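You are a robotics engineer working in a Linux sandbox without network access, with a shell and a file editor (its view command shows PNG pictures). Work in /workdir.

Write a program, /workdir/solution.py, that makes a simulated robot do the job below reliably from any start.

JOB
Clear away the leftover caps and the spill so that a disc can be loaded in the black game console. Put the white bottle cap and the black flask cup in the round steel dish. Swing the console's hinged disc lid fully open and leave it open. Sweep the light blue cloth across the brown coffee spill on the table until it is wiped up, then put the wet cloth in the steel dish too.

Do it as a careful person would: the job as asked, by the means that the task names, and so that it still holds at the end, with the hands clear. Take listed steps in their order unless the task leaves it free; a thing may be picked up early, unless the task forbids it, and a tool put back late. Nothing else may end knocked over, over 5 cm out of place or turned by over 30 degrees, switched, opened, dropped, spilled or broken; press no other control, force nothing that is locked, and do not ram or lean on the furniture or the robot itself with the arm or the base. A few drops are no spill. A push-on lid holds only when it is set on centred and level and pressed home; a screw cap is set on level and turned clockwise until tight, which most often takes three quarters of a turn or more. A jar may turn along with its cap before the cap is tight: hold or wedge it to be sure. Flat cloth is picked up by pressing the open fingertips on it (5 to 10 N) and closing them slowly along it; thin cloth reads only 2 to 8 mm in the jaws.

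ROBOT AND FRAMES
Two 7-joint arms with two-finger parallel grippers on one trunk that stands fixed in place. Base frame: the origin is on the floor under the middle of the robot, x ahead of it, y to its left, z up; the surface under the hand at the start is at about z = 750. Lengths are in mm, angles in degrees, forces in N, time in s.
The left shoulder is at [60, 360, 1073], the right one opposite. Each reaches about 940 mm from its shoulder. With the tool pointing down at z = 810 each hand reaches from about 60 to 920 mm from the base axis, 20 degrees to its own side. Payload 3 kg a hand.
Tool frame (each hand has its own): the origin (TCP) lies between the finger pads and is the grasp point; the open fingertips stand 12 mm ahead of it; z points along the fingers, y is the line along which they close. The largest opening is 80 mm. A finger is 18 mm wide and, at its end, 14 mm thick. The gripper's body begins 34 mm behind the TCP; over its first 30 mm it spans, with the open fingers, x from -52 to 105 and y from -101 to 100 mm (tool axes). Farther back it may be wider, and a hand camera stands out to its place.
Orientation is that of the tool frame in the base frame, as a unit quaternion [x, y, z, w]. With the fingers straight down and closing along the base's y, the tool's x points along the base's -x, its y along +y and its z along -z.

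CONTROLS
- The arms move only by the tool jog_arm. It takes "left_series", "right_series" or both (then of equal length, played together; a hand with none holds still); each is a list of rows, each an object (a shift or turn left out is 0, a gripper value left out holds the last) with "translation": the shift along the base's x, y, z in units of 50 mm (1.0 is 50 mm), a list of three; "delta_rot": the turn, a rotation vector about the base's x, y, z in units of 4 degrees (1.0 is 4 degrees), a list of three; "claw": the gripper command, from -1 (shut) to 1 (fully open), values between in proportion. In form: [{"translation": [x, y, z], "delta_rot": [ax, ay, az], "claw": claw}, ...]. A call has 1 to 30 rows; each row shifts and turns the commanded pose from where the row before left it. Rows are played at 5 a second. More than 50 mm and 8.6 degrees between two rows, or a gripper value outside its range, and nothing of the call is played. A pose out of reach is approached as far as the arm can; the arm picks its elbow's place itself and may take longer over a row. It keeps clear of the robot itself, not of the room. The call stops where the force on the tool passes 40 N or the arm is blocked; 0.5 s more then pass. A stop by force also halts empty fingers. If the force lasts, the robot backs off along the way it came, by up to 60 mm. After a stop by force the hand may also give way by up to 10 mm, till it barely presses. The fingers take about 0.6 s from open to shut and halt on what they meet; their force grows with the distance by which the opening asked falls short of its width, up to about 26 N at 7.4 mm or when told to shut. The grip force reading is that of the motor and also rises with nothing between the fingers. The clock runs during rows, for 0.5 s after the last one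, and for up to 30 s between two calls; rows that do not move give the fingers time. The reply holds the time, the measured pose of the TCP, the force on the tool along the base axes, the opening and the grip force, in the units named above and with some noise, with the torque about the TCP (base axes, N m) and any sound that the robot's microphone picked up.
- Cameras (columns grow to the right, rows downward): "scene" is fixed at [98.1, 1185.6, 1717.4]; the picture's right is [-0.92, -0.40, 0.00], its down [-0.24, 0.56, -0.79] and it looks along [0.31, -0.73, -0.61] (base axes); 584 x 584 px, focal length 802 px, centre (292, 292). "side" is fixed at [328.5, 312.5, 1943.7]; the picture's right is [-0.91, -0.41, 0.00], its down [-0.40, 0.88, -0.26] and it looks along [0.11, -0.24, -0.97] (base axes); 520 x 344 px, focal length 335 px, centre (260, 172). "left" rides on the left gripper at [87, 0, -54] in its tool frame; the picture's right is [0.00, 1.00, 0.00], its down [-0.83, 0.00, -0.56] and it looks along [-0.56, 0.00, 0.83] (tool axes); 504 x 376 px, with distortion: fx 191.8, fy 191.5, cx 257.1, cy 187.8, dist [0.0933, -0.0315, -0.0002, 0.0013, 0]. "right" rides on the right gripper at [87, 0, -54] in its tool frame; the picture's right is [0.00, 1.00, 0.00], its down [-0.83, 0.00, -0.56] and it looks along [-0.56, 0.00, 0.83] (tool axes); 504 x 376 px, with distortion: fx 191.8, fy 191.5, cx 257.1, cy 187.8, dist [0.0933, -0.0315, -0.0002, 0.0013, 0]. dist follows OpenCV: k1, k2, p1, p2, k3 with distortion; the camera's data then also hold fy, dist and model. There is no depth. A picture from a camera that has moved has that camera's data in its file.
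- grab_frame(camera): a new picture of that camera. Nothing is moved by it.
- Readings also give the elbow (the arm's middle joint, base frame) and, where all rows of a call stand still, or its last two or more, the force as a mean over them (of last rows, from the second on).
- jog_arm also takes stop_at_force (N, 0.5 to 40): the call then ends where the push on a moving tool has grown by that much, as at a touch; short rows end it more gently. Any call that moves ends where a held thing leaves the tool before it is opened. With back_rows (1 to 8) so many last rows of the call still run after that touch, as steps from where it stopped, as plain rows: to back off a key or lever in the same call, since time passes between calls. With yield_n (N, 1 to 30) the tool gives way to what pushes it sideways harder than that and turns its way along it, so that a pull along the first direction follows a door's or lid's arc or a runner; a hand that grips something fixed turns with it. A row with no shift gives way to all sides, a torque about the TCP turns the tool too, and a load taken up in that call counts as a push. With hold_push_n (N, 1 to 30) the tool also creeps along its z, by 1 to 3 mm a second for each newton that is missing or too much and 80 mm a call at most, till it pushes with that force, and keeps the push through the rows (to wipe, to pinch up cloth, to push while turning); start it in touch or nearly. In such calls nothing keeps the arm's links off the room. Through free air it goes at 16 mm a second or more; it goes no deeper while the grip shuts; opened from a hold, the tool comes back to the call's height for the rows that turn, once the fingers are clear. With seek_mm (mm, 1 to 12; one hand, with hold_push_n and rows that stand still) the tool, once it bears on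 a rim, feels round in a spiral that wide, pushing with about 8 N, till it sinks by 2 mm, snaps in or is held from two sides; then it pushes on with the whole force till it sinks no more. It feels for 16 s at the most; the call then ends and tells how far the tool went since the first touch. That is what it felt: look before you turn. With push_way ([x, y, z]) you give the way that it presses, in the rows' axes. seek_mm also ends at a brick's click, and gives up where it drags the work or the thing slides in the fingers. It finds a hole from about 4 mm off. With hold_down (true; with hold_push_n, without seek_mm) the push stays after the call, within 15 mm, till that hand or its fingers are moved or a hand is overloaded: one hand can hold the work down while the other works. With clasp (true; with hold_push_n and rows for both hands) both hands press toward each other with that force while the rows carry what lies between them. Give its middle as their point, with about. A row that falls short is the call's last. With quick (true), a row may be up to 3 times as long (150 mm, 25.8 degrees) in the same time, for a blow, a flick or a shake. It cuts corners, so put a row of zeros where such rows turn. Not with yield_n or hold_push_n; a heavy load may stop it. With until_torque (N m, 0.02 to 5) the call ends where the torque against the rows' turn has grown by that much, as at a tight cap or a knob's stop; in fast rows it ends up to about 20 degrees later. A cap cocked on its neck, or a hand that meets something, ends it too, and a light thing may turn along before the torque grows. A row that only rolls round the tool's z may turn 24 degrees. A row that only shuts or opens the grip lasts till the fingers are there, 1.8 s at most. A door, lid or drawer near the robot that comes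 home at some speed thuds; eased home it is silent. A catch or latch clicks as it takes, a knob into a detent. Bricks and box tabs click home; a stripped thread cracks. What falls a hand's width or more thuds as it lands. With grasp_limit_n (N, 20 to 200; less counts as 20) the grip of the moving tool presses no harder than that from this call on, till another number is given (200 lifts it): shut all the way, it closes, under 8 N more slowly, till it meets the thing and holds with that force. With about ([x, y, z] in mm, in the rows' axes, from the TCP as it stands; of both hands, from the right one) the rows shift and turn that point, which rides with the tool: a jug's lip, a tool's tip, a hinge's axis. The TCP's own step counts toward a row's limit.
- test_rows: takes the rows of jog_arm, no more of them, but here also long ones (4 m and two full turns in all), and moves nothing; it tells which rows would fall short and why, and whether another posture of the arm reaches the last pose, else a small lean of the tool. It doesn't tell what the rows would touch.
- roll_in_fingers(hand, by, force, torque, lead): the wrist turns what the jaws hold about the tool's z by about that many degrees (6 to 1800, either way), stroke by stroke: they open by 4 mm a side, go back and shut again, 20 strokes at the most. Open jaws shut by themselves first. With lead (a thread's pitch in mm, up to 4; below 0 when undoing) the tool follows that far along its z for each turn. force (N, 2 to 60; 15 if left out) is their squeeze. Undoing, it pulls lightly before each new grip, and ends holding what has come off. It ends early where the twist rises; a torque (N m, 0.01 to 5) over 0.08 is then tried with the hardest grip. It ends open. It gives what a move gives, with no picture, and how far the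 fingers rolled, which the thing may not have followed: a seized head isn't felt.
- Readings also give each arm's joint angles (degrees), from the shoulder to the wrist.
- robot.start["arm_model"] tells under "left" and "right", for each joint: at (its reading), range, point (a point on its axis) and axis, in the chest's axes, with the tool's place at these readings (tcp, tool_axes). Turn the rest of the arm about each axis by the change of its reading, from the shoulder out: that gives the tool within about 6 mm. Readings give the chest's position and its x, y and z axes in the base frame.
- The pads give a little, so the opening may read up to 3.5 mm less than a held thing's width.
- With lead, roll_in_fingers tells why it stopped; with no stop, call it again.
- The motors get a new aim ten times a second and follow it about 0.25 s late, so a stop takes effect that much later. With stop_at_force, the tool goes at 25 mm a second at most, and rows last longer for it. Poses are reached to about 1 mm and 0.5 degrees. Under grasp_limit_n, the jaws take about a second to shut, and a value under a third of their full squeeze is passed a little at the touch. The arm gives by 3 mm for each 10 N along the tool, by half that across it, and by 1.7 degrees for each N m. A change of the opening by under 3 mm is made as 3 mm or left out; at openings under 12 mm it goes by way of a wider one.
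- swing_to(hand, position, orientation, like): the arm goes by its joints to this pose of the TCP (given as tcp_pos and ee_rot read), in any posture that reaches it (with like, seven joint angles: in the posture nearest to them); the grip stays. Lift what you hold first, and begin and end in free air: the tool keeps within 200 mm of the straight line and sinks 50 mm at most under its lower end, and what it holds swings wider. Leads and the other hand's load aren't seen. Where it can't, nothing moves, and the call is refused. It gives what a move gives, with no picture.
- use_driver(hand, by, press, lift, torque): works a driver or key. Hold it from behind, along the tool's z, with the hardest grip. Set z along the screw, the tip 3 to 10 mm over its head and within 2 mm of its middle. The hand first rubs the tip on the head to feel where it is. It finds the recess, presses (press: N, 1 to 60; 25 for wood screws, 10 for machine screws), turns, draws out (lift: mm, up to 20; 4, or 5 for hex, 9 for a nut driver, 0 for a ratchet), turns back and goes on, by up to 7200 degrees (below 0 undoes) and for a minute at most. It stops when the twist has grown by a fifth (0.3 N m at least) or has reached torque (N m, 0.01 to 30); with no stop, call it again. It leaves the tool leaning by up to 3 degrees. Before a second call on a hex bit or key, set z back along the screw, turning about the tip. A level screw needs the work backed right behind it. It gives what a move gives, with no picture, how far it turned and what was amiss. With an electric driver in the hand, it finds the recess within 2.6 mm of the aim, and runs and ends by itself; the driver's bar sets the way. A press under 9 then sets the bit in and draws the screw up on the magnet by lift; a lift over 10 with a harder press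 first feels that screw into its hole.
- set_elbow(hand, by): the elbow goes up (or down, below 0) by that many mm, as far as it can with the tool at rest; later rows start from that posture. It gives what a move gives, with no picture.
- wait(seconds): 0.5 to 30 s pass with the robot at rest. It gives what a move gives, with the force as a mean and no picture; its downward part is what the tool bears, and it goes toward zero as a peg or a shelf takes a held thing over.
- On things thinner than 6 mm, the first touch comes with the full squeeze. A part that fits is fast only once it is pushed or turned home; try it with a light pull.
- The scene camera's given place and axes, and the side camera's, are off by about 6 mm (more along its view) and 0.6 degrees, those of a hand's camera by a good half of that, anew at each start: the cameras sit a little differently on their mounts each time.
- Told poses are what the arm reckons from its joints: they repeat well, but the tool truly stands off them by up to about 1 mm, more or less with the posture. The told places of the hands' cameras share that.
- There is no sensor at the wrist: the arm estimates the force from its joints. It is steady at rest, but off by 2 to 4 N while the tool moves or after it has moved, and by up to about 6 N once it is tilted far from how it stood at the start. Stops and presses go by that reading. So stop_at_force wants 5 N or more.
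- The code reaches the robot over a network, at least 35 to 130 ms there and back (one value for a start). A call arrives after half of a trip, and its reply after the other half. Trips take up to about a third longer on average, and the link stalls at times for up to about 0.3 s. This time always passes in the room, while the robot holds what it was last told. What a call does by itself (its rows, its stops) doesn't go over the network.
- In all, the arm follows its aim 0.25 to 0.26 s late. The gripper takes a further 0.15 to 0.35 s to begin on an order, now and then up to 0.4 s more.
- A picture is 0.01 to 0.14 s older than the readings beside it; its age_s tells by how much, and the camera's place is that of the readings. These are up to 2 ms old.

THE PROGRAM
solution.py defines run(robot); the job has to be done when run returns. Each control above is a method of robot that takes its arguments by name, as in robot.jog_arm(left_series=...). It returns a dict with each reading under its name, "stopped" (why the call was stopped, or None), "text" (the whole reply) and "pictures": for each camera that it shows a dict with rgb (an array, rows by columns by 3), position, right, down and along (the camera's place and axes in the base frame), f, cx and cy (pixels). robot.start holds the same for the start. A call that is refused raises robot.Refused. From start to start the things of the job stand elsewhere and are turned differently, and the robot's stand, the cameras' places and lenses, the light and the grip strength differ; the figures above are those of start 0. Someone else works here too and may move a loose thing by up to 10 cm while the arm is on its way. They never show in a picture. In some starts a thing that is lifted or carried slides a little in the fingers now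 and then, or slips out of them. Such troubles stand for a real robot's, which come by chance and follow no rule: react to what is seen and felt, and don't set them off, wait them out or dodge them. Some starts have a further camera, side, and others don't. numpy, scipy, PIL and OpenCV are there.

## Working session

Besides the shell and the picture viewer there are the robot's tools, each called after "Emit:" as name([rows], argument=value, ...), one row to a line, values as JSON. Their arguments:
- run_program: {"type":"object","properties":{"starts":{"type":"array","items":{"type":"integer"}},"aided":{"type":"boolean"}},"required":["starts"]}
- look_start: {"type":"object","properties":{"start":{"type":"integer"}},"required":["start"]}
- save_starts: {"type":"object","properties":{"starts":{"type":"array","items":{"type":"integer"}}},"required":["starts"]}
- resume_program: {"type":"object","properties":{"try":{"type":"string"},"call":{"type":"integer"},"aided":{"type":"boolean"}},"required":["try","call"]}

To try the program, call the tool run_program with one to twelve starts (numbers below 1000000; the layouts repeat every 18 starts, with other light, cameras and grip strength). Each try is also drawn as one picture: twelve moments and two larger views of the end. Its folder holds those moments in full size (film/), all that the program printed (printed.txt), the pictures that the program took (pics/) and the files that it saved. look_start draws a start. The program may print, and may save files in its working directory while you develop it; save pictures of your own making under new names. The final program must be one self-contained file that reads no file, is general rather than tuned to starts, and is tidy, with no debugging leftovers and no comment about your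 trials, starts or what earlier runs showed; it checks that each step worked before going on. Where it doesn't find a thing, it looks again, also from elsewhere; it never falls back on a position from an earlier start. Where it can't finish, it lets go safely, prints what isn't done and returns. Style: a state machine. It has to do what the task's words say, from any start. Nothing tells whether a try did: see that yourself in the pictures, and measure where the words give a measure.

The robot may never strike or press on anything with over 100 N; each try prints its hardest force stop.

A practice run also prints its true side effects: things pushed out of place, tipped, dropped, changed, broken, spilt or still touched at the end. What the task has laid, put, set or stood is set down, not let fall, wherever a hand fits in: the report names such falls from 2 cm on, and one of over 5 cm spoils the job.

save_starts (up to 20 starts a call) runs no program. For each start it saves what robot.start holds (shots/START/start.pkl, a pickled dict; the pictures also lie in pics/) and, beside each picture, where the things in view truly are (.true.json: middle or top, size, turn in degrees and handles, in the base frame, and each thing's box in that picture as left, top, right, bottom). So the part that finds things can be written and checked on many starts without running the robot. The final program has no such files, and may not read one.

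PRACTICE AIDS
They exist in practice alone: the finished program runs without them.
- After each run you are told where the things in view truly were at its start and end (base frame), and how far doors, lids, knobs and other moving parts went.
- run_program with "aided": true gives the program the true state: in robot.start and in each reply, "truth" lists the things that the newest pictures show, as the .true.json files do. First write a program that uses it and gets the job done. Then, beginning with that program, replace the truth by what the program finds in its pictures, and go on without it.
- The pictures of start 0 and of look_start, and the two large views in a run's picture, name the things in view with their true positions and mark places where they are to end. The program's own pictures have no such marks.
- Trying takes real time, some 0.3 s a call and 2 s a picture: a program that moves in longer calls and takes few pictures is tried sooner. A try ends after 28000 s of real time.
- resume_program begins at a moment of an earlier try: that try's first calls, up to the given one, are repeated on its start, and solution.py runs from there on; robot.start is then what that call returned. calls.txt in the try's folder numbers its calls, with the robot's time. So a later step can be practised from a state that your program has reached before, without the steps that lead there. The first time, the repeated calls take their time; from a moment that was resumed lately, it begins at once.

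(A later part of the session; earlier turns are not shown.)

```bash
cd /workdir && sed -n 1,420p solution.py
```

```text
"""Clear the caps off the game console, open its disc lid, wipe up the spill, put the cloth away.

The left hand does the work and finds everything with its own camera; the right hand is parked.
Lengths are in mm and angles in degrees, in the robot's base frame.
"""
import contextlib
import itertools
import math
from collections import Counter, namedtuple

import cv2
import numpy as np
from scipy import ndimage
from scipy.optimize import minimize
from scipy.spatial.transform import Rotation

UP = np.array([0.0, 0.0, 1.0])
SHOULDER = np.array([60.0, 360.0, 0.0])
ROBOT_FRONT, TABLE = 230.0, 750.0
CRUISE = TABLE + 215    # at this height the fingers pass over everything on the table

# Shapes of the things.
CAP_RADIUS, CAP_HEIGHT = 15.0, 18.0
CUP_RADIUS, CUP_TOP_RADIUS, CUP_HEIGHT = 37.0, 33.0, 66.0
CAP, CUP = (CAP_RADIUS, CAP_RADIUS, CAP_HEIGHT), (CUP_RADIUS, CUP_TOP_RADIUS, CUP_HEIGHT)
DISH_RADIUS, DISH_RIM = 75.0, TABLE + 42
DISH_FLOOR_RADIUS, DISH_FLOOR = 58.0, TABLE + 14
CLOTH_TOP = TABLE + 4
CONSOLE_TOP, LID_TOP, TAB_TOP, HINGE_HEIGHT = TABLE + 56, TABLE + 61, TABLE + 66, TABLE + 60
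TAB_TO_HINGE = 162.0
CONSOLE_TIERS = [((-45, 173), (-183, 81), CONSOLE_TOP),    # spans from the tab's middle, backward and leftward
                 ((5, 162), (-78, 78), LID_TOP),
                 ((-9, 9), (-25, 25), TAB_TOP)]

# Colours: hue from, hue to, least saturation.
TEAL, YELLOW, BLUE, BROWN = (160, 193, 0.18), (40, 75, 0.10), (192, 222, 0.16), (10, 38, 0.45)


def unit(heading):
    return np.array([math.cos(math.radians(heading)), math.sin(math.radians(heading)), 0.0])


def bearing(vector):
    return math.degrees(math.atan2(vector[1], vector[0]))


def at(point, z):
    return np.array([point[0], point[1], z], float)


def apart(a, b):
    return math.hypot(a[0] - b[0], a[1] - b[1])


def aim(tilt=0.0, heading=0.0):
    """Tool orientation: fingers down, leaning by tilt toward heading, closing across it."""
    return Rotation.from_euler('yz', [180 - tilt, heading], degrees=True)


def lean_at(point):
    """The tilt that suits the arm: none near the shoulder, outward far from it."""
    return float(np.interp(apart(point, SHOULDER), (500, 660), (0, 15)))


# ---------------------------------------------------------------------------------------------
# Seeing

Blob = namedtuple('Blob', 'centre area length width heading points')


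class Camera:
    """The left hand's camera, with its mounting error and colour cast taken out."""

    # Outline of one open finger pad in the camera's axes; the other pad mirrors it.
    PAD = np.array([(41.6, 25.5), (32.7, 25.7), (31.0, 31.3), (31.3, 35.7),
                    (33.4, 40.5), (35.1, 46.2), (42.2, 46.4), (47.8, 37.7)])
    PAD_DEPTH = 79.6

    def __init__(self):
        self.shift, self.turn, self.white = np.zeros(3), np.eye(3), np.ones(3)

    def calibrate(self, picture):
        """Fit the dark pads' outline to a picture taken with open jaws; tell whether it fits."""
        pixels = picture['rgb'][::3, ::3].reshape(-1, 3).astype(float)
        pixels = pixels[(pixels.min(1) > 30) & (pixels.max(1) < 235)]
        self.white = 1 / np.median(pixels / pixels[:, 1:2], axis=0)

        grey = cv2.GaussianBlur(picture['rgb'].mean(2), (0, 0), 0.8)
        image = np.log(grey / np.percentile(grey, 80) + 0.1)
        sides = np.roll(self.PAD, -1, axis=0) - self.PAD
        normals = sides[:, ::-1] * [-1, 1] / np.linalg.norm(sides, axis=1)[:, None]
        bands = []
        for offset in (-0.6, 0.6):
            band = np.vstack([self.PAD + part * sides + offset * normals for part in np.linspace(0.1, 0.9, 6)])
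            band = np.c_[band, np.full(len(band), self.PAD_DEPTH)]
            bands.append(np.vstack([band, band * [-1, 1, 1]]))

        def misfit(error):
            turn = Rotation.from_euler('z', error[3], degrees=True).as_matrix()
            uv = project(picture, (np.array(bands) - error[:3]) @ turn.T)
            inner, outer = ndimage.map_coordinates(image, [uv[..., 1], uv[..., 0]], order=1)
            return 0.005 * error[3] ** 2 - np.tanh((outer - inner) / 0.8).mean()

        guesses = itertools.product(np.arange(-8, 9), np.arange(-8, 9), np.arange(-12, 13, 3), [0])
        guess = np.array(min(guesses, key=misfit), float)
        fit = minimize(misfit, guess, method='Nelder-Mead',
                       options={'initial_simplex': np.vstack([guess, guess + 0.7 * np.eye(4)]), 'xatol': 0.02})
        self.shift, self.turn = fit.x[:3], Rotation.from_euler('z', fit.x[3], degrees=True).as_matrix()
        return -fit.fun > 0.45


def project(picture, points):
    """Pixels of points given in the camera's axes; points out of its field land far outside."""
    k1, k2, p1, p2, k3 = picture['dist']
    depth = np.maximum(points[..., 2], 1.0)
    x, y = points[..., 0] / depth, points[..., 1] / depth
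    r2 = x * x + y * y
    radial = np.where(r2 < 2.8, 1 + r2 * (k1 + r2 * (k2 + r2 * k3)), 10.0)
    u = x * radial + 2 * p1 * x * y + p2 * (r2 + 2 * x * x)
    v = y * radial + p1 * (r2 + 2 * y * y) + 2 * p2 * x * y
    return np.stack([picture['cx'] + picture['f'] * u, picture['cy'] + picture['fy'] * v], -1)


class View:
    """One picture, to be read at points of the base frame."""

    def __init__(self, picture, camera, gap):
        told = np.array([picture['right'], picture['down'], picture['along']], float)
        self.picture = picture
        self.axes = camera.turn @ told
        self.eye = np.array(picture['position'], float) + camera.shift @ told
        self.rgb = (picture['rgb'] * camera.white).astype(np.float32)
        self.grey = cv2.GaussianBlur(self.rgb.mean(2), (0, 0), 0.7)
        self.log = np.log(self.grey + 12)
        self.clear = np.ones(self.grey.shape, np.float32)
        for side in (-1, 1):
            finger = [(0.8 * gap - 12, 48), (0.8 * gap + 68, 48), (gap + 175, 188), (gap + 20, 188),
                      (0.8 * gap - 12, 112)]
            corners = [(picture['cx'] + side * u, picture['cy'] + v) for u, v in finger]
            cv2.fillPoly(self.clear, [np.array(corners, np.int32)], 0)
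        self.clear[-22:] = 0

    def pixels(self, points):
        return project(self.picture, (points - self.eye) @ self.axes.T).clip(-99, 999)

    def read(self, image, points):
        """The image's values at a 2-D array of points, zero outside the picture."""
        return cv2.remap(image, self.pixels(points).astype(np.float32), None, cv2.INTER_LINEAR)

    def sees(self, points):
        return self.read(self.clear, points) > 0.99

    def shows(self, colour, points):
        hue, saturation, value = cv2.split(cv2.cvtColor(self.read(self.rgb, points), cv2.COLOR_RGB2HSV))
        return (hue > colour[0]) & (hue < colour[1]) & (saturation > colour[2]) & (value > 20)

    def tone(self, middles, radius):
        """How bright a colourless thing of this radius is, compared with what lies round it; else nan."""
        spokes = [radius * unit(angle) for angle in range(0, 360, 45)]
        inside = np.mean([self.read(self.rgb, middles + 0.3 * spoke) for spoke in spokes], axis=0)
        around = np.median([self.read(self.grey, middles + 1.7 * spoke) for spoke in spokes], axis=0)
        colourless = np.ptp(inside, axis=2) < np.maximum(20, 0.22 * inside.max(2))
        return np.where(colourless & (inside.min(2) > 0), inside.mean(2) / (around + 1), np.nan)

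    def blobs(self, colour, z, near, reach, step):
        """Patches of a colour, measured as lying level at height z, the largest first."""
        points = grid(near, z, reach, step)
        labels, _ = ndimage.label(ndimage.binary_opening(self.shows(colour, points) & self.sees(points)))
        chromas, found = np.ptp(self.read(self.rgb, points), axis=2), []
        for number, box in enumerate(ndimage.find_objects(labels), 1):
            inside, chroma = labels[box] == number, chromas[box]
            inside = ndimage.binary_fill_holes(inside & (chroma > 0.4 * np.median(chroma[inside])))
            if inside.sum() >= 12:
                found.append(measure(points[box][inside], step))
        return sorted(found, key=lambda blob: -blob.area)

    def ring(self, near, z, reach, step, radius):
        """For each grid point, how well edges follow a level circle round it, where the cloth hides none (0 to 1)."""
        margin = int(radius / step) + 4
        points = grid(near, z, reach + margin * step, step)
        image = cv2.GaussianBlur(self.read(self.log, points), (0, 0), 0.8)
        cloth = ndimage.binary_opening(self.shows(BLUE, points), iterations=2)
        usable = ndimage.binary_erosion(self.sees(points) & ~cloth, iterations=3)
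        edges = edge_directions((np.gradient(image, axis=0) + 1j * np.gradient(image, axis=1)) * usable, 0.02)
        offsets = np.arange(-margin, margin + 1) * step
        spoke = offsets[:, None] + 1j * offsets[None, :] + 1e-6
        band = np.exp(-0.5 * ((np.abs(spoke) - radius) / step) ** 2)
        band /= band.sum()
        kernel = band * (spoke / np.abs(spoke)) ** 2
        score = cv2.filter2D(edges.real, -1, kernel.real) + cv2.filter2D(edges.imag, -1, kernel.imag)
        score /= 1 - np.minimum(cv2.filter2D(cloth.astype(float), -1, band), 0.4)
        return score[margin:-margin, margin:-margin]


def edge_directions(slope, grain):
    """Complex slopes with their angles doubled, so that light and dark may swap; near 1 long at clear edges."""
    return slope ** 2 / (np.abs(slope) ** 2 + grain ** 2)


def grid(near, z, reach, step):
    count = int(round(reach / step))
    offsets = np.arange(-count, count + 1) * step
    x, y = np.meshgrid(near[0] + offsets, near[1] + offsets, indexing='ij')
    return np.stack([x, y, np.full(x.shape, float(z))], -1)


def measure(points, step):
    centre = points.mean(0)
    spread, axes = np.linalg.eigh(np.cov(points[:, :2].T))
    width, length = np.sqrt(12 * np.maximum(spread, 0))
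    return Blob(centre, len(points) * step ** 2, length, width, bearing(axes[:, 1]), points)


def peak(score, points):
    """The place and height of a score map's summit."""
    row, column = np.unravel_index(score.argmax(), score.shape)
    box = np.s_[max(row - 2, 0):row + 3, max(column - 2, 0):column + 3]
    weights = np.maximum(score[box] - 0.85 * score.max(), 0) + 1e-9
    return np.average(points[box].reshape(-1, 3), axis=0, weights=weights.ravel()), score.max()


class Console(namedtuple('Console', 'tab heading')):
    """The console's place: the middle of the shut lid's tab, and the way from there to the hinge."""

    def point(self, back, left, z):
        return at(self.tab + back * unit(self.heading) + left * unit(self.heading + 90), z)

    def on_lid(self, angle, radius, above=0.0):
        """A point that rides on the lid, so far from the hinge, with the lid open by angle."""
        sine, cosine = math.sin(math.radians(angle)), math.cos(math.radians(angle))
        return self.point(TAB_TO_HINGE - radius * cosine + above * sine, 0,
                          HINGE_HEIGHT + radius * sine + above * cosine)

    def height(self, points, margin=0.0):
        """The height of what lies under the points while the lid is shut."""
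        back, left = (points - self.tab) @ unit(self.heading), (points - self.tab) @ unit(self.heading + 90)
        heights = np.full(back.shape, TABLE)
        for backs, lefts, top in CONSOLE_TIERS:
            heights[(abs(back - back.clip(*backs)) <= margin) & (abs(left - left.clip(*lefts)) <= margin)] = top
        return heights


def find_console(view, near, reach, step):
    """The console is known by the lid's teal tab with the yellow label just before it."""
    labels = [b for b in view.blobs(YELLOW, CONSOLE_TOP, near, reach, step) if 70 < b.length < 110 and b.width < 32]
    tabs = [b for b in view.blobs(TEAL, TAB_TOP + 1, near, reach, step) if 38 < b.length < 64 and 10 < b.width < 32]
    for label in labels:
        for tab in tabs:
            if apart(tab.centre, label.centre) < 40:
                across = unit(label.heading + 90)
                return Console(tab.centre, bearing(across * np.sign(across @ (tab.centre - label.centre))))
    return None


def find_dish(view, near, reach, step):
    score = (0.65 * view.ring(near, DISH_RIM, reach, step, DISH_RADIUS - 1)
             + 0.35 * view.ring(near, DISH_FLOOR, reach, step, DISH_FLOOR_RADIUS))
    return peak(score, grid(near, 0, reach, step))


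def find_cap(view, feet):
    """The cap is colourless and brighter than what lies round it: an even disc or, mouth up, a thin ring."""
    points = feet + CAP_HEIGHT * UP
    spokes = [unit(angle) for angle in range(0, 360, 20)]
    hollow, top, wall, outside = (np.array([view.read(view.log, points + (CAP_RADIUS + offset) * s) for s in spokes])
                                  for offset in (-5, -2.5, -1.7, 2.5))
    disc = np.tanh((top - outside) / 0.5).mean(0) - top.std(0)
    ring = np.tanh((wall - np.maximum(hollow, outside)) / 0.15).mean(0) - wall.std(0)
    rgb = view.read(view.rgb, points)
    return peak(np.maximum(disc, ring) * (rgb.min(2) > 0.78 * rgb.max(2)) * view.sees(points), feet)


def fit_cone(view, bases, turn, shape, blur):
    """For each place of a blunt cone's base, how well edges follow its outline, whatever lies behind it (to 1)."""
    base_radius, top_radius, length = shape
    centres = bases.reshape(-1, 1, 3)
    x, y, height = np.moveaxis((view.eye - centres) @ turn, -1, 0)
    overhang = top_radius * height - base_radius * (height - length)
    half = np.arccos(np.clip(overhang / (length * np.hypot(x, y) + 1), -1, 1))

    def end(parts, faces_away):
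        return np.where(faces_away, half * parts, np.pi - (np.pi - half) * parts)

    # The outline runs round the base, up one side, round the top and down the other side.
    base, side, top = np.linspace(-0.9, 0.9, 9), np.linspace(0.1, 0.85, 7), np.linspace(0.92, -0.92, 13)
    angle = np.arctan2(y, x) + np.hstack([end(base, height > 0), 0 * side + half,
                                          end(top, height < length), 0 * side - half])
    level = np.r_[0 * base, side, 1 + 0 * top, side[::-1]]
    radius = base_radius + (top_radius - base_radius) * (level + 0.75 * (level == 1))
    shell = np.stack([radius * np.cos(angle), radius * np.sin(angle), length * level + 0 * angle], -1)
    outline = centres + shell @ turn.T

    pixels = view.pixels(outline) @ [1, 1j]
    tangent = np.roll(pixels, 1, axis=1) - np.roll(pixels, -1, axis=1) + 1e-3
    image = cv2.GaussianBlur(view.log, (0, 0), blur)
    edges = edge_directions((np.gradient(image, axis=1) + 1j * np.gradient(image, axis=0)) * view.clear, 0.012)
    seen = view.read(edges.real.copy(), outline) + 1j * view.read(edges.imag.copy(), outline)
    along = -(seen / (tangent / np.abs(tangent)) ** 2).real
    return np.average(along, axis=1, weights=np.abs(tangent)).reshape(bases.shape[:-1])


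def find_cup(view, feet, step):
    """The standing cup is known by its outline; on the table it is also darker than what lies round it."""
    tone = view.tone(feet + 0.5 * CUP_HEIGHT * UP, CUP_RADIUS)
    likely = np.where(feet[..., 2] > TABLE, np.isfinite(tone), tone < 0.75)
    return peak(fit_cone(view, feet, np.eye(3), CUP, 0.4 * step) * likely, feet)


def find_lying(view, feet, shape, tones):
    """A cap or cup on its side, of a tone within these bounds: its place, its axis's heading and its score."""
    radius, _, length = shape
    headings, blur = np.arange(0, 180, 15), radius / 25
    for _ in ('rough', 'fine'):
        tone = view.tone(feet + 1.5 * radius * UP, radius)
        likely = (tones[0] < tone) & (tone < tones[1]) & (feet[..., 0] > ROBOT_FRONT)
        if not likely.any():
            return feet[0, 0], None, 0.0
        feet = feet[likely][np.argsort(-abs(tone[likely] - 1))[:3000]]
        turns = Rotation.from_euler('yz', [(90, heading) for heading in headings], degrees=True).as_matrix()
        fits = np.array([fit_cone(view, feet + radius * UP - length / 2 * t[:, 2], t, shape, blur) for t in turns])
        turn, foot = np.unravel_index(fits.argmax(), fits.shape)
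        place, axis = feet[foot], headings[turn]
        feet, blur = grid(place, place[2], 6, 1), 0.7
        headings = axis + np.add.outer(np.arange(0, 360, 90), np.arange(-12, 13, 4)).ravel()
    return place, axis, fits.max()


def find_cup_in_dish(view, dish):
    """A cup on its side in the dish shows only as a patch that is darker than any reflection there."""
    points, inner = grid(dish, DISH_FLOOR + 50, 56, 2), np.s_[11:-11, 11:-11]
    table = np.percentile(view.read(view.grey, grid(dish, TABLE, 130, 5)), 70)
    place, darkness = peak(1 - ndimage.uniform_filter(view.read(view.grey, points), 22)[inner] / table, points[inner])
    return place if darkness > 0.58 else None


def find_cloth(view, near, reach, step):
    """The cloth is the largest light blue patch on the table, flat or crumpled."""
    for blob in view.blobs(BLUE, CLOTH_TOP, near, reach, step):
        rgb = np.median(view.read(view.rgb, blob.points[None, ::7])[0], axis=0)
        if 4000 < blob.area < 45000 and blob.length < 300 and 0.2 < 1 - rgb[0] / rgb[2] < 0.5:
            return blob
    return None


def find_spill(view, near, reach, step, least_area):
    """Coffee is brown: of the hue of orange things, but darker than the table round it."""
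    for blob in view.blobs(BROWN, TABLE, near, reach, step):
        red = np.median(view.read(view.rgb, blob.points[None])[0, :, 0])
        table = np.percentile(view.read(view.grey, grid(blob.centre, TABLE, 60, 4)), 70)
        if least_area < blob.area < 12000 and red < 0.8 * table:
            return blob
    return None


def lid_angle(view, console):
    """How far the lid stands open, told by where on its arc the teal tab shows; None if nowhere."""
    angles = np.arange(-8, 116)
    across = np.arange(-18, 19, 4)[:, None] * unit(console.heading + 90)
    points = np.array([console.on_lid(angle, TAB_TO_HINGE + 2, 4) + across for angle in angles])
    teal = view.shows(TEAL, points).mean(1) > 0.6
    return float(np.median(angles[teal])) if teal.any() else None


# ---------------------------------------------------------------------------------------------
# Moving


class Trouble(Exception):
    """A step did not go as planned."""


class Arm:
    """One arm, moved along paths of (position, orientation) poses."""

    def __init__(self, robot, side):
        self.robot, self.side = robot, side
        self.note(robot.start)
        self.opening, self.first_joints = self.gap, self.joints

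    def note(self, reply):
        self.pos = np.array(reply[self.side + '_tcp_pos'], float)
        self.rot = Rotation.from_quat(reply[self.side + '_ee_rot'])
        self.gap = reply[self.side + '_finger_gap']
        self.joints = list(reply[self.side + '_joint angles'])

    @property
    def holding(self):
        return self.opening == 0 and self.gap > 1.5

    def rows(self, path, step, turn=8.0):
        rows, pos, rot = [], self.pos, self.rot
        for next_pos, next_rot in path:
            shift, spin = next_pos - pos, (next_rot * rot.inv()).as_rotvec(degrees=True)
            count = max(1, math.ceil(np.linalg.norm(shift) / step), math.ceil(np.linalg.norm(spin) / turn))
            rows += [{'translation': (shift / count / 50).tolist(), 'delta_rot': (spin / count / 4).tolist()}] * count
            pos, rot = next_pos, next_rot
        return rows

    def play(self, rows, **options):
        """Play rows; tell whether an awaited touch ended them."""
        for first in range(0, len(rows), 30):
            reply = self.robot.jog_arm(**{self.side + '_series': rows[first:first + 30]}, **options)
            self.note(reply)
            if reply['stopped']:
                if 'stop_at_force' in options and 'force' in reply['stopped']:
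                    return True
                raise Trouble(reply['stopped'])
        return False

    def follow(self, path, step=40.0, opening=None, **options):
        """Follow a path to its end or to an awaited touch; tell whether there was a touch."""
        rows = self.rows(path, step)
        if opening is not None:
            self.opening = opening
            rows[0] = dict(rows[0], claw=opening / 40 - 1)
        touched = self.play(rows, **options)
        if not touched and np.linalg.norm(self.pos - path[-1][0]) > 15:
            raise Trouble(f'the {self.side} hand did not get to {np.round(path[-1][0]).tolist()}')
        return touched
```

```bash
cd /workdir && sed -n 420,1064p solution.py | head -330
```

```text
    def move(self, pos, rot=None, **options):
        return self.follow([(pos, self.rot if rot is None else rot)], **options)

    def rise(self, height, step=25.0):
        self.move(self.pos + height * UP, step=step)

    def travel(self, pos, rot, opening=80):
        """Take the hand over everything that stands on the table; empty jaws open on the way."""
        height = max(CRUISE, pos[2])
        path = [(at(self.pos, CRUISE), self.rot)] if self.pos[2] < CRUISE - 10 else []
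        if apart(self.pos, pos) < 60 and self.pos[2] > LID_TOP + CUP_HEIGHT + 20:
            height, path = pos[2], []
        self.follow(path + [(at(pos, height), rot), (pos, rot)], opening=None if self.holding else opening)

    def swing(self, pos, rot):
        """Go to a pose by the joints, in the posture nearest to the one that the arm began with."""
        self.note(self.robot.swing_to(hand=self.side, position=list(pos), orientation=rot.as_quat().tolist(),
                                      like=self.first_joints))

    def reaches(self, path):
        reply = self.robot.test_rows(**{self.side + '_series': self.rows(path, 400, 90)})
        return 'fall short' not in reply['text']

    def grip(self, opening):
        self.opening = opening
        self.play([{'claw': opening / 40 - 1}])

    def touch_down(self, lowest, expected):
        """Sink gently until the hand bears on something; an early touch has to be felt twice."""
        for _ in range(4):
            before = self.pos[2]
            if not self.move(at(self.pos, lowest), step=3, stop_at_force=5.5):
                return False
            if self.pos[2] < expected + 3 or before - self.pos[2] < 2:
                break
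        return True

    def pinch(self):
        """Press the open fingertips on cloth and close them slowly along it."""
        claws = np.linspace(self.opening / 40 - 1, -1, int(self.opening / 5) + 1)[1:]
        self.opening = 0
        self.play([{}] * 4 + [{'claw': claw} for claw in claws.tolist()] + [{}] * 3, hold_push_n=7)


def hand_outline(pos, rot, opening):
    """Points on the fingers and on the underside of the gripper and its camera."""
    jaw = opening / 2
    fingers = [(x, side * y, z) for x in (-9, 9) for side in (-1, 1)
               for y, z in ((jaw, 12), (jaw + 14, 12), (jaw, -12), (jaw + 24, -12))]
    body = itertools.product((-20, 0, 20), np.linspace(-101, 101, 15), [-34])
    boxes = itertools.product((-57, -45, -33, 72, 90, 108), np.linspace(-40, 40, 5), [-46])
    return pos + rot.apply(fingers + list(body) + list(boxes))


def room_beside_cup(cup, hand):
    x, y, z = (hand - cup).T
    return np.maximum(np.hypot(x, y) - CUP_RADIUS, z - CUP_HEIGHT).min()


def room_beside_dish(dish, hand, inside):
    """How far the hand stays off the dish's flared wall, from inside or from outside."""
    x, y, z = (hand - at(dish, 0)).T
    wall = np.interp(z, (DISH_FLOOR, DISH_RIM), (DISH_FLOOR_RADIUS + 4, DISH_RADIUS - 2))
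    room = wall - np.hypot(x, y) if inside else np.hypot(x, y) - DISH_RADIUS - 2
    return np.maximum(room, z - DISH_RIM).min()


# ---------------------------------------------------------------------------------------------
# The job

LOOKOUTS = [((430, 220, 1130), -25, 0), ((430, 0, 1070), -25, 0), ((620, 200, 1070), -10, 0),
            ((460, 480, 1100), -25, 0), ((440, -90, 1060), -15, -45)]
HANG = {'cap': 16, 'cup': 52, 'cloth': 190}    # how far a carried thing hangs below the hand
CUP_OFFSET = 26                                # the cup is set against one side of the dish
TRIES = 12


class Job:
    """A state machine: each state does one step, checks it and returns the state to go on with."""

    def __init__(self, robot):
        self.robot, self.arm, self.camera = robot, Arm(robot, 'left'), Camera()
        self.view = self.console = self.cloth = None
        self.places = {}                # where each thing was last seen
        self.axes = {}                  # the heading of its axis, if it lay on its side
        self.doubted = None             # a place that the last look before a grasp did not confirm
        self.blocked = []               # headings at which the hand met something in this step
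        self.load = None                # what the hand carries
        self.grasp_tilt = 0.0
        self.lid = 0.0                  # the lid's angle
        self.free_side = 0.0            # heading from the cup in the dish to the room left beside it
        self.overhang = 0.0             # heading from the dish to where the cloth hangs over its rim
        self.tidyings = 0
        self.visits = Counter()
        self.todo = {'park the right hand and look round': self.prepare,
                     'put the bottle cap in the dish': self.take_cap,
                     'put the flask cup in the dish': self.check_cup,
                     'open the disc lid': self.check_lid,
                     'wipe up the spill': self.take_cloth,
                     'put the cloth in the dish': self.check_cloth}

    def run(self):
        state = self.prepare
        while state and self.visits[state] < TRIES:
            self.visits[state] += 1
            try:
                self.untwist()
                state = state()
            except Exception as trouble:
                print(f'{state.__name__}: {trouble}')
                self.let_go()
                state = self.current_step()
        self.let_go()
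        self.withdraw()
        print('Not done: ' + '; '.join(self.todo) if self.todo else 'All done.')

    def current_step(self):
        return next(iter(self.todo.values()), None)

    def next_step(self):
        del self.todo[next(iter(self.todo))]
        self.blocked = []
        return self.current_step()

    def let_go(self):
        """Set down whatever is held, and come up with open jaws."""
        arm = self.arm
        with contextlib.suppress(Trouble, self.robot.Refused):
            if self.load:
                self.unload()
                arm.grip(0)
                if arm.holding:
                    arm.move(at(arm.pos, TABLE + 14), step=5, stop_at_force=7)
        with contextlib.suppress(Trouble, self.robot.Refused):
            arm.grip(min(80, arm.gap + 20))
            if arm.pos[2] < CRUISE - 10:
                arm.move(at(arm.pos, CRUISE), step=20, stop_at_force=15)

    def unload(self):
        """From now on the load is to be looked for under the hand."""
        self.places[self.load], self.load = self.floor(self.arm.pos, 0, 1)[0, 0], None

    def release(self, opening):
        self.unload()
        self.arm.grip(opening)

    def withdraw(self):
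        with contextlib.suppress(Trouble, self.robot.Refused):
            self.go_to_lookout(LOOKOUTS[0])

    def untwist(self):
        """Working close in twists the arm round its shoulder till it has no play; this is undone high up."""
        if abs(self.arm.joints[2]) > 70 and not self.load:
            self.withdraw()
            with contextlib.suppress(self.robot.Refused):
                self.arm.swing(LOOKOUTS[0][0], aim(*LOOKOUTS[0][1:]))

    # Looking

    def picture(self):
        return self.robot.grab_frame(camera='left')['pictures']['left']

    def look(self):
        self.view = View(self.picture(), self.camera, self.arm.gap)

    def go_to_lookout(self, lookout):
        self.arm.travel(np.array(lookout[0], float), aim(*lookout[1:]))

    def floor(self, near, reach, step):
        """A grid of the places where something could stand: table, console, shut lid or dish."""
        points = grid(near, TABLE, reach, step)
        if self.console:
            points[..., 2] = self.console.height(points)
        if 'dish' in self.places:
            inside = np.linalg.norm((points - self.places['dish'])[..., :2], axis=2) < DISH_FLOOR_RADIUS
            points[inside, 2] = DISH_FLOOR
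        return points

    def in_dish(self, place):
        return apart(place, self.places['dish']) < DISH_FLOOR_RADIUS

    def spot(self, name, near, reach):
        """Find a thing in the newest picture, within reach of a point; remember and return its place."""
        view, place, axis, coarse = self.view, None, None, 3.0 if reach > 40 else 1.5
        if name == 'console':
            console = find_console(view, near, reach, max(0.6, reach / 220))
            if console:
                self.console, place = console, console.tab
        elif name == 'dish':
            rough, _ = find_dish(view, near, reach, coarse)
            moved, unmoved = find_dish(view, rough, 9, 1.5), find_dish(view, near, 9, 1.5)
            fine, score = moved if moved[1] > unmoved[1] + 0.06 or apart(rough, near) < 12 else unmoved
            place = fine if score > (0.5 if reach > 200 else 0.26 if self.load else 0.34) else None
        elif name == 'cap':
            place, axis = self.spot_cap(self.floor(near, reach, coarse), reach > 200)
        elif name == 'cup':
            place, axis = self.spot_cup(self.floor(near, reach, coarse + 1), coarse + 1)
        elif name == 'cloth':
            self.cloth = find_cloth(view, near, reach + 100, 2.5)
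            place = self.cloth and self.cloth.centre
        elif name == 'spill':
            spill = find_spill(view, near, reach, 1.5, 30 if reach < 150 else 300)
            place = spill and spill.centre
        if place is not None:
            self.places[name], self.axes[name] = place, axis
        return place

    def spot_cap(self, feet, from_afar):
        """The cap's place and, on its side, its axis; the dish's gleams look much like a cap on its side."""
        rough, _ = find_cap(self.view, feet)
        place, score = find_cap(self.view, self.floor(rough, 6, 0.75))
        if score > (0.52 if self.in_dish(place) else 0.62):
            return place, None
        place, axis, score = find_lying(self.view, feet, CAP, (0.95, np.inf))
        return place if score > (0.83 if self.in_dish(place) else 0.66 if from_afar else 0.75) else None, axis

    def spot_cup(self, feet, step):
        """The cup's place and, on its side, its axis."""
        rough, _ = find_cup(self.view, feet, step)
        place, score = find_cup(self.view, self.floor(rough, 7, 0.7), 2.0)
        lying, axis, lying_score = find_lying(self.view, feet, CUP, (0, 0.75))
        if lying_score > max(0.8, score + 0.08):
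            return lying, axis
        return place if score > (0.61 if self.in_dish(place) else 0.67) else None, None

    def station(self, name):
        """The pose from which a thing is well seen: from above, aslant if it is far off, past what the hand holds."""
        place = self.places[name]
        if name == 'console':
            return self.console.point(26, 0, CRUISE - 10), aim(0, self.console.heading)
        if place[2] > DISH_RIM:
            return at(place - 80 * unit(0), CRUISE + 20), aim(-5)
        heading, far = bearing(place - SHOULDER), np.clip((apart(place, SHOULDER) - 640) / 120, 0, 1)
        if self.load:
            beside = place + (30 - 70 * far) * unit(heading) + 150 * unit(heading + 90)
            return at(beside, DISH_RIM + 60 + HANG['cloth']), aim(-6 + 12 * far, heading)
        above = at(place + (45 - 80 * far) * unit(heading), CRUISE - 10)
        return above, aim(-24 * (1 - far), heading if name == 'dish' else 0)

    def search(self, name, lookouts):
        """Use up lookouts until a thing shows from one of them."""
        while lookouts:
            self.go_to_lookout(lookouts.pop(0))
            self.look()
            if self.spot(name, self.arm.pos + 70 * unit(0), 360) is not None:
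                return
        raise Trouble(f'the {name} is nowhere to be seen')

    def sight(self, name, slack=30):
        """Look at a thing from close by; follow it if it has been moved, search if it is gone."""
        place, last_seen = self.places.get(name), self.places.get(name, LOOKOUTS[1][0])
        lookouts = sorted(LOOKOUTS, key=lambda lookout: apart(lookout[0], last_seen))
        for _ in range(8):
            if place is None:
                self.search(name, lookouts)
            expected = self.places[name]
            self.arm.travel(*self.station(name))
            self.look()
            if name in ('cap', 'cup') and apart(expected, self.places['dish']) < 2 * DISH_RADIUS:
                self.spot('dish', self.places['dish'], 100)
            place = self.spot(name, expected, 140)
            if place is not None and apart(place, expected) < slack:
                return place
        raise Trouble(f'the {name} is not where it seemed to be')

    def still_there(self, name, slack):
        expected = self.places[name]
        self.look()
        place = self.spot(name, expected, 20)
        return place is not None and apart(place, expected) < slack

    def ready_to_grasp(self, name):
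        """A last look; a thing that does not show from so near is trusted when sighted twice in one place."""
        expected, doubted = self.places[name], self.doubted
        sure = self.still_there(name, 10)
        self.doubted = None if sure else expected
        if not sure:
            self.places[name] = expected
        return sure or (doubted is not None and apart(doubted, expected) < 5)

    # Getting ready

    def prepare(self):
        right = Arm(self.robot, 'right')
        right.follow([(at(right.pos, 1050), right.rot), (np.array([330.0, -560.0, 1040.0]), aim(0, -35))])
        for lookout in LOOKOUTS:
            self.go_to_lookout(lookout)
            picture = self.picture()
            if self.camera.calibrate(picture):
                break
        self.view = View(picture, self.camera, self.arm.gap)
        for name in ('console', 'dish', 'cloth', 'spill'):
            self.spot(name, self.arm.pos + 70 * unit(0), 400)
        self.sight('dish')
        self.sight('console')
        self.places['cap'] = self.places['cup'] = self.console.point(TAB_TO_HINGE / 2, 0, LID_TOP)
        return self.next_step()

    # The cap and the cup

    def take_cap(self):
        arm = self.arm
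        cap = self.sight('cap', slack=90)
        if self.cap_stowed():
            return self.next_step()
        self.spot('cup', cap, 160)
        cup, dish, opening = self.places['cup'], self.places['dish'], 44 if self.in_dish(cap) else 52
        grasp, straight = cap + 16 * UP, 0 if cap[2] > DISH_RIM else bearing(cap - SHOULDER) / 2

        def merit(choice):
            tilt, heading = choice
            hand = hand_outline(grasp, aim(tilt, heading), opening)
            room = min(6, room_beside_cup(cup, hand), room_beside_dish(dish, hand, self.in_dish(cap)))
            snags = np.any(hand[:, 2] < self.console.height(hand, 3)) + sum(abs(heading - h) < 35 for h in self.blocked)
            clutter = self.view.read(self.view.log, hand[None, :16]).std() if cap[2] < TABLE + 1 else 0
            askew = 0 if self.axes['cap'] is None else abs((heading - self.axes['cap'] + 45) % 90 - 45)
            awkward = 0.04 * askew + 0.05 * abs(tilt - 0.8 * lean_at(cap)) + 0.01 * abs(heading - straight)
            return room - 4 * snags - 8 * clutter - awkward

        choices = sorted(itertools.product((-12, 0, 12, 20, 28), range(-75, 76, 15)), key=merit, reverse=True)
        tilt, heading = next((c for c in choices[:12] if arm.reaches([(grasp, aim(*c))])), choices[0])
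        rot = aim(tilt, heading)
        back = rot.apply(-UP)
        arm.travel(grasp + 75 * back, rot, opening=opening)
        if not self.ready_to_grasp('cap'):
            return self.take_cap
        grasp = self.places['cap'] + 16 * UP
        arm.move(grasp + 30 * back, step=20, stop_at_force=12)
        arm.move(grasp, step=5, stop_at_force=8)
```

```bash
cd /workdir && sed -n 750,1064p solution.py
```

```text
        if np.linalg.norm(arm.pos - grasp) > 6:
            self.blocked.append(heading)
            raise Trouble('the fingers met something above the cap')
        arm.grip(0)
        if not 13 < arm.gap < 35:
            raise Trouble('the cap is not in the fingers')
        self.load, self.grasp_tilt = 'cap', tilt
        in_the_way = cup[0] < grasp[0] + 30
        arm.move(arm.pos + (90 if in_the_way else 35) * back, step=20)
        return self.put_cap

    def carry_to_dish(self, height):
        """Bring the held thing low and level over the dish, and see that the dish is still there."""
        arm, dish = self.arm, self.places['dish']
        heading = bearing(dish - SHOULDER)
        if apart(arm.pos, dish) > 200:
            level = max(arm.pos[2], DISH_RIM + 25 + HANG[self.load])
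            arm.follow([(at(arm.pos, level), arm.rot),
                        (at(dish + [50, 140, 0], level), aim(self.grasp_tilt, heading / 2))], step=30)
        arm.follow([(at(arm.pos, max(arm.pos[2], height)), arm.rot),
                    (at(dish + 40 * unit(heading), height), aim(0, heading))], step=30)
        if not self.still_there('dish', 15):
            self.sight('dish')
        if not arm.holding:
            raise Trouble('the fingers are empty')
        return self.places['dish']

    def set_in_dish(self, spot, rot, expected):
        """Lower the held thing until it stands on the dish's floor; tell whether it does."""
        arm = self.arm
        hover = DISH_RIM + HANG[self.load] + 25
        detour = [(at(spot, arm.pos[2]), rot)] if apart(arm.pos, spot) > 100 else []
        arm.follow(detour + [(at(spot, hover), rot)], step=25)
        if not arm.move(at(spot, expected + 12), step=10, stop_at_force=9):
            arm.touch_down(expected - 7, expected)
        if arm.pos[2] > expected + 18:
            arm.rise(40)
            return False
        return True

    def put_cap(self):
        arm = self.arm
        dish = self.carry_to_dish(DISH_RIM + 70)
        heading = bearing(dish - SHOULDER) + 62
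        if not self.set_in_dish(dish + 42 * unit(heading), aim(max(0, self.grasp_tilt - 12), heading), DISH_FLOOR + 19):
            return self.put_cap
        self.release(arm.gap + 11)
        arm.rise(70)
        if self.spot('cap', self.sight('dish'), 70) is None or not self.cap_stowed():
            return self.take_cap
        return self.next_step()

    def cap_stowed(self):
        """Tell whether the cap lies in the dish and leaves room for the cup; choose the side that stays free."""
        cap, dish = self.places['cap'], self.places['dish']
        heading = bearing(dish - SHOULDER)

        def room(side):
            return min(apart(dish - CUP_OFFSET * unit(side), cap) - CUP_RADIUS - CAP_RADIUS, 5)

        self.free_side = max(heading + np.arange(-90, 91, 5), key=lambda side: room(side) - 0.01 * abs(side - heading))
        return self.in_dish(cap) and room(self.free_side) > 1

    def cup_place(self):
        return at(self.places['dish'] - CUP_OFFSET * unit(self.free_side), DISH_FLOOR)

    def check_cup(self):
        """The cup is to stand at its place in the dish; if it has fallen in on its side, it stays so."""
        if apart(self.places['cup'], self.places['dish']) > 2 * DISH_RADIUS:
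            return self.take_cup
        dish = self.sight('dish')
        cup, heading = self.spot('cup', dish, 40), bearing(dish - SHOULDER)
        if cup is not None and self.axes['cup'] is None:
            return self.next_step() if apart(cup, self.cup_place()) < 18 else self.take_cup
        cup = find_cup_in_dish(self.view, dish) if cup is None else cup
        if cup is None:
            return self.take_cup
        self.free_side = heading + np.clip(bearing(unit(bearing(dish - cup) - heading)), -75, 75)
        return self.next_step()

    def take_cup(self):
        """The open jaws slide round the cup: from the side where it stands, from above where it lies."""
        arm = self.arm
        cup, axis = self.sight('cup', slack=90), self.axes['cup']
        lean, straight = lean_at(cup), -5 if cup[2] > DISH_RIM else bearing(cup - SHOULDER) / 2
        over_rim = DISH_RIM + 19 - cup[2] if apart(cup, self.places['dish']) < 190 else 0
        if axis is None:
            height, headings, tilts = max(46, over_rim), (straight, straight - 30, straight - 60), (0, 7, 15, -lean)
        else:
            height, headings, tilts = 43, [straight + (axis - straight + 90) % 180 - 90], (-lean, 0, 15)

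        def way_in(cup, tilt, heading):
            grasp = cup + height * UP
            before = grasp - 58 * unit(heading) if axis is None else grasp + 45 * UP
            return [(before + 40 * UP, aim(min(30, tilt + lean), heading)), (before, aim(tilt, heading)),
                    (grasp, aim(tilt, heading))]

        choices = [(lean + tilt, heading) for heading in headings for tilt in tilts]
        tilt, heading = next((choice for choice in choices if arm.reaches(way_in(cup, *choice))), choices[0])
        arm.travel(*way_in(cup, tilt, heading)[0])
        if not self.ready_to_grasp('cup'):
            return self.take_cup
        _, before, grasp = way_in(self.places['cup'], tilt, heading)
        arm.follow([before], step=20)
        arm.follow([grasp], step=10, stop_at_force=12)
        if np.linalg.norm(arm.pos - grasp[0]) > 6:
            raise Trouble('the fingers met something before the cup')
        arm.grip(0)
        if not 62 < arm.gap < 78:
            raise Trouble('the cup is not in the fingers')
        self.load, self.grasp_tilt = 'cup', tilt
        arm.move(arm.pos + 25 * UP - 10 * unit(heading), step=15)
        return self.put_cup

    def put_cup(self):
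        arm = self.arm
        heading = bearing(self.carry_to_dish(DISH_RIM + 85) - SHOULDER)
        if not self.set_in_dish(self.cup_place(), aim(self.grasp_tilt, heading), DISH_FLOOR + 47):
            return self.put_cup
        self.release(80)
        arm.rise(60, step=15)
        return self.check_cup

    # The lid

    def check_lid(self):
        console = self.console
        self.arm.travel(console.point(20, 0, LID_TOP + 270), aim(10, console.heading))
        self.look()
        angle = lid_angle(self.view, console)
        if angle is None or angle < 15:    # from here the first degrees look like none
            self.sight('console')
            self.lid = 0.0
            return self.lift_lid
        if angle > 92 and self.lid > 95:
            return self.next_step()
        self.lid = angle
        return self.lift_lid if angle < 55 else self.push_lid

    def lift_lid(self):
        """Pinch the tab by its ends and take it round the hinge, far enough to get under the lid."""
        arm, console = self.arm, self.console
        hold = np.array([-2.0, 0.0, 6.0])

        def pose(angle):
            rot = aim(max(0, angle - 25) / 2, console.heading)
            return console.on_lid(angle, TAB_TO_HINGE + 5, 4) - rot.apply(hold), rot

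        pos, rot = pose(self.lid)
        arm.travel(pos + 40 * UP, rot, opening=72)
        if self.lid == 0:
            arm.move(pos + 8 * UP, step=15, stop_at_force=12)
            if not arm.touch_down(pos[2] - 8, pos[2] - 1) or arm.pos[2] > pos[2] + 3:
                raise Trouble('the fingertips did not land beside the tab')
            arm.rise(1.5)
            hold = arm.rot.inv().apply(console.on_lid(0, TAB_TO_HINGE + 5, 4) - arm.pos)
        else:
            arm.move(pos, step=5, stop_at_force=8)
        arm.grip(0)
        if not 44 < arm.gap < 56:
            raise Trouble('the tab is not in the fingers')
        angles = [a for a in (1, 2, 3, 4, 6, *range(8, 66, 3)) if a > self.lid]
        with contextlib.suppress(Trouble):
            arm.follow([pose(angle) for angle in angles])
        lifted = arm.gap > 44 and np.linalg.norm(arm.pos - pose(angles[-1])[0]) < 12
        arm.grip(72)
        arm.move(arm.pos - 50 * unit(console.heading) + 20 * UP)
        self.lid = angles[-1]
        return self.push_lid if lifted else self.check_lid

    def push_lid(self):
        """Push the lid's underside with the shut fingertips until it rests on its stop."""
        arm, console = self.arm, self.console
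        rot, tip = aim(50, console.heading), np.array([-9.0, 0.0, 12.0])

        def pose(angle, gap=0.0):
            return console.on_lid(angle, 138, -3 - gap) - rot.apply(tip), rot

        start = min(self.lid, 90)
        arm.follow([(pose(start, 50)[0] + 30 * UP, rot), pose(start, 12)], opening=0)
        arm.follow([pose(angle) for angle in np.arange(start, 93.1, 3)])
        for _ in range(3):
            touched = arm.follow([pose(a) for a in np.arange(max(self.lid, 93), 108, 0.7)], stop_at_force=6)
            reach = arm.pos + arm.rot.apply(tip) - console.on_lid(0, 0)
            self.lid = math.degrees(math.atan2(reach[2], -reach @ unit(console.heading)))
            if not touched or self.lid > 98:
                break
        arm.move(arm.pos - 70 * unit(console.heading))
        return self.check_lid

    # The spill and the cloth

    def aim_past_cup(self, pos, headings, opening):
        """An orientation within the arm's reach that keeps the hand off the cup in the dish."""
        cup = self.cup_place()
        choices = [aim(tilt, heading) for heading in headings for tilt in (0, -10, -20, 15)]
        for rot in choices:
            if (room_beside_cup(cup, hand_outline(pos, rot, opening)) > 4
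                    and self.arm.reaches([(at(pos, CRUISE), rot), (pos, rot)])):
                return rot
        raise Trouble('there is no room for the hand at the cloth')

    def pinch_cloth(self, point, heading, opening):
        arm, heading = self.arm, heading + (0, 45, -45)[len(self.blocked) % 3]
        rot = self.aim_past_cup(at(point, CLOTH_TOP + 12), (heading, heading + 180), opening)
        arm.travel(at(point, CRUISE), rot, opening=opening)
        if not arm.move(at(point, CLOTH_TOP + 20), step=10, stop_at_force=9):
            arm.touch_down(CLOTH_TOP, CLOTH_TOP + 12)
        if arm.pos[2] > DISH_RIM:
            self.blocked.append(heading)
            raise Trouble('the hand met something above the cloth')
        arm.pinch()
        if not 1.5 < arm.gap < 30:
            raise Trouble('the cloth is not in the fingers')
        self.load = 'cloth'

    def take_cloth(self):
        self.sight('spill')
        centre = self.sight('cloth')
        outward = unit(bearing(centre - SHOULDER))
        self.pinch_cloth(centre + np.clip(285 - apart(centre, SHOULDER), 0, 60) * outward, 0, 80)
        return self.wipe

    def wipe(self):
        """Press the cloth on the table and draw it to and fro across the spill, then off to the side."""
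        arm, spill = self.arm, self.places['spill']
        middle = at(spill - 15 * unit(0), arm.pos[2])
        along = unit(bearing(middle - arm.pos))
        stops = [middle + distance * along for distance in (25, -40, 25, -205)]
        arm.follow([(stop, arm.rot) for stop in stops], step=12, hold_push_n=6)
        self.release(80)
        arm.rise(40)
        arm.travel(*self.station('spill'))
        self.look()
        if self.spot('spill', spill, 100) is not None:
            return self.take_cloth
        cloth = self.spot('cloth', self.places['cloth'], 140)
        if cloth is not None and np.linalg.norm(self.cloth.points - spill, axis=1).min() < 30:
            return self.take_cloth
        return self.next_step()

    def take_corner(self):
        """Held near a corner, the cloth hangs slim enough to go in beside the cup."""
        centre, dish = self.sight('cloth'), self.places['dish']
        spokes = self.cloth.points - centre
        from_dish = np.linalg.norm((self.cloth.points - dish)[:, :2], axis=1)
        merit = np.linalg.norm(spokes, axis=1) + spokes @ unit(40) + 3 * np.minimum(from_dish, DISH_RADIUS + 85)
        corner = spokes[np.argmax(merit)]
        self.pinch_cloth(centre + corner - 38 * unit(bearing(corner)), bearing(corner), 50)
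        self.arm.move(at(self.arm.pos, DISH_RIM + 60 + HANG['cloth']), step=20)
        return self.put_cloth

    def put_cloth(self):
        """Lower the cloth into the crescent beside the cup, its corners in line along the crescent."""
        arm = self.arm
        dish = self.sight('dish')
        if not arm.holding:
            raise Trouble('the fingers are empty')
        out, along, rot = unit(self.free_side), unit(self.free_side + 90), aim(0, self.free_side + 55)
        path = [(at(dish + outward * out + sideways * along, DISH_RIM + height), rot) for outward, sideways, height
                in ((68, 22, 250), (68, 22, 175), (35, 2, 148), (35, 8, 100), (36, 14, 16))]
        arm.follow(path[:1], step=20)
        arm.follow(path[1:], step=6, stop_at_force=9)
        if arm.pos[2] > DISH_RIM + (45 if self.visits[self.put_cloth] < 3 else 75):
            arm.move(at(arm.pos, path[0][0][2]), step=20)
            return self.put_cloth
        self.release(30)
        arm.rise(110, step=15)
        self.tidyings = 0
        return self.check_cloth

    def check_cloth(self):
        dish = self.sight('dish')
        patches = [blob.points for blob in self.view.blobs(BLUE, DISH_RIM, dish, 200, 2)
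                   if apart(blob.centre, dish) < DISH_RADIUS + 70]
        if sum(map(len, patches)) < 500:
            return self.take_corner
        spokes = np.vstack(patches) - at(dish, DISH_RIM)
        distances = np.linalg.norm(spokes, axis=1)
        over = distances > DISH_RADIUS + 4
        if over.mean() > 0.6:
            self.places['cloth'] = at(dish + spokes.mean(0), CLOTH_TOP)
            return self.take_corner
        self.tidyings += 1
        if over.mean() < min(0.04 + 0.03 * self.tidyings, 0.25):    # a stiff fold may stay over the rim
            return self.next_step()
        self.overhang = bearing(spokes[np.argmax(distances)] + 2 * spokes[over].mean(0))
        return self.fold_cloth if over.mean() > 0.35 or self.tidyings % 3 == 0 else self.tuck_cloth

    def tuck_cloth(self):
        """Pressed down just inside the rim, a fold that stands out over it is drawn in."""
        arm, dish = self.arm, self.places['dish']
        heading = self.free_side + np.clip(bearing(unit(self.overhang - self.free_side)), -70, 70)
        path = [at(dish + outward * unit(heading), z)
                for outward, z in ((60, DISH_RIM + 80), (58, DISH_RIM + 27), (42, DISH_FLOOR + 20))]
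        rot = self.aim_past_cup(path[-1], ((heading + self.free_side) / 2, heading, self.free_side), 0)
        arm.travel(path[0], rot, opening=0)
        arm.follow([(pos, rot) for pos in path[1:]], step=5, stop_at_force=8)
        arm.rise(80, step=15)
        return self.check_cloth

    def fold_cloth(self):
        """Take a flap that lies out of the dish, lift it over the rim and lay it inside."""
        arm, dish, out = self.arm, self.places['dish'], unit(self.overhang)
        self.pinch_cloth(dish + (DISH_RADIUS + 18) * out, self.overhang, 80)
        path = [at(arm.pos, DISH_RIM + 30), at(dish + 70 * out, DISH_RIM + 75), at(dish + 30 * out, DISH_RIM + 75)]
        arm.follow([(pos, arm.rot) for pos in path], step=10)
        arm.move(at(dish + 40 * out, DISH_RIM + 2), step=6, stop_at_force=9)
        self.release(30)
        arm.rise(90, step=15)
        return self.check_cloth


def run(robot):
    Job(robot).run()
```

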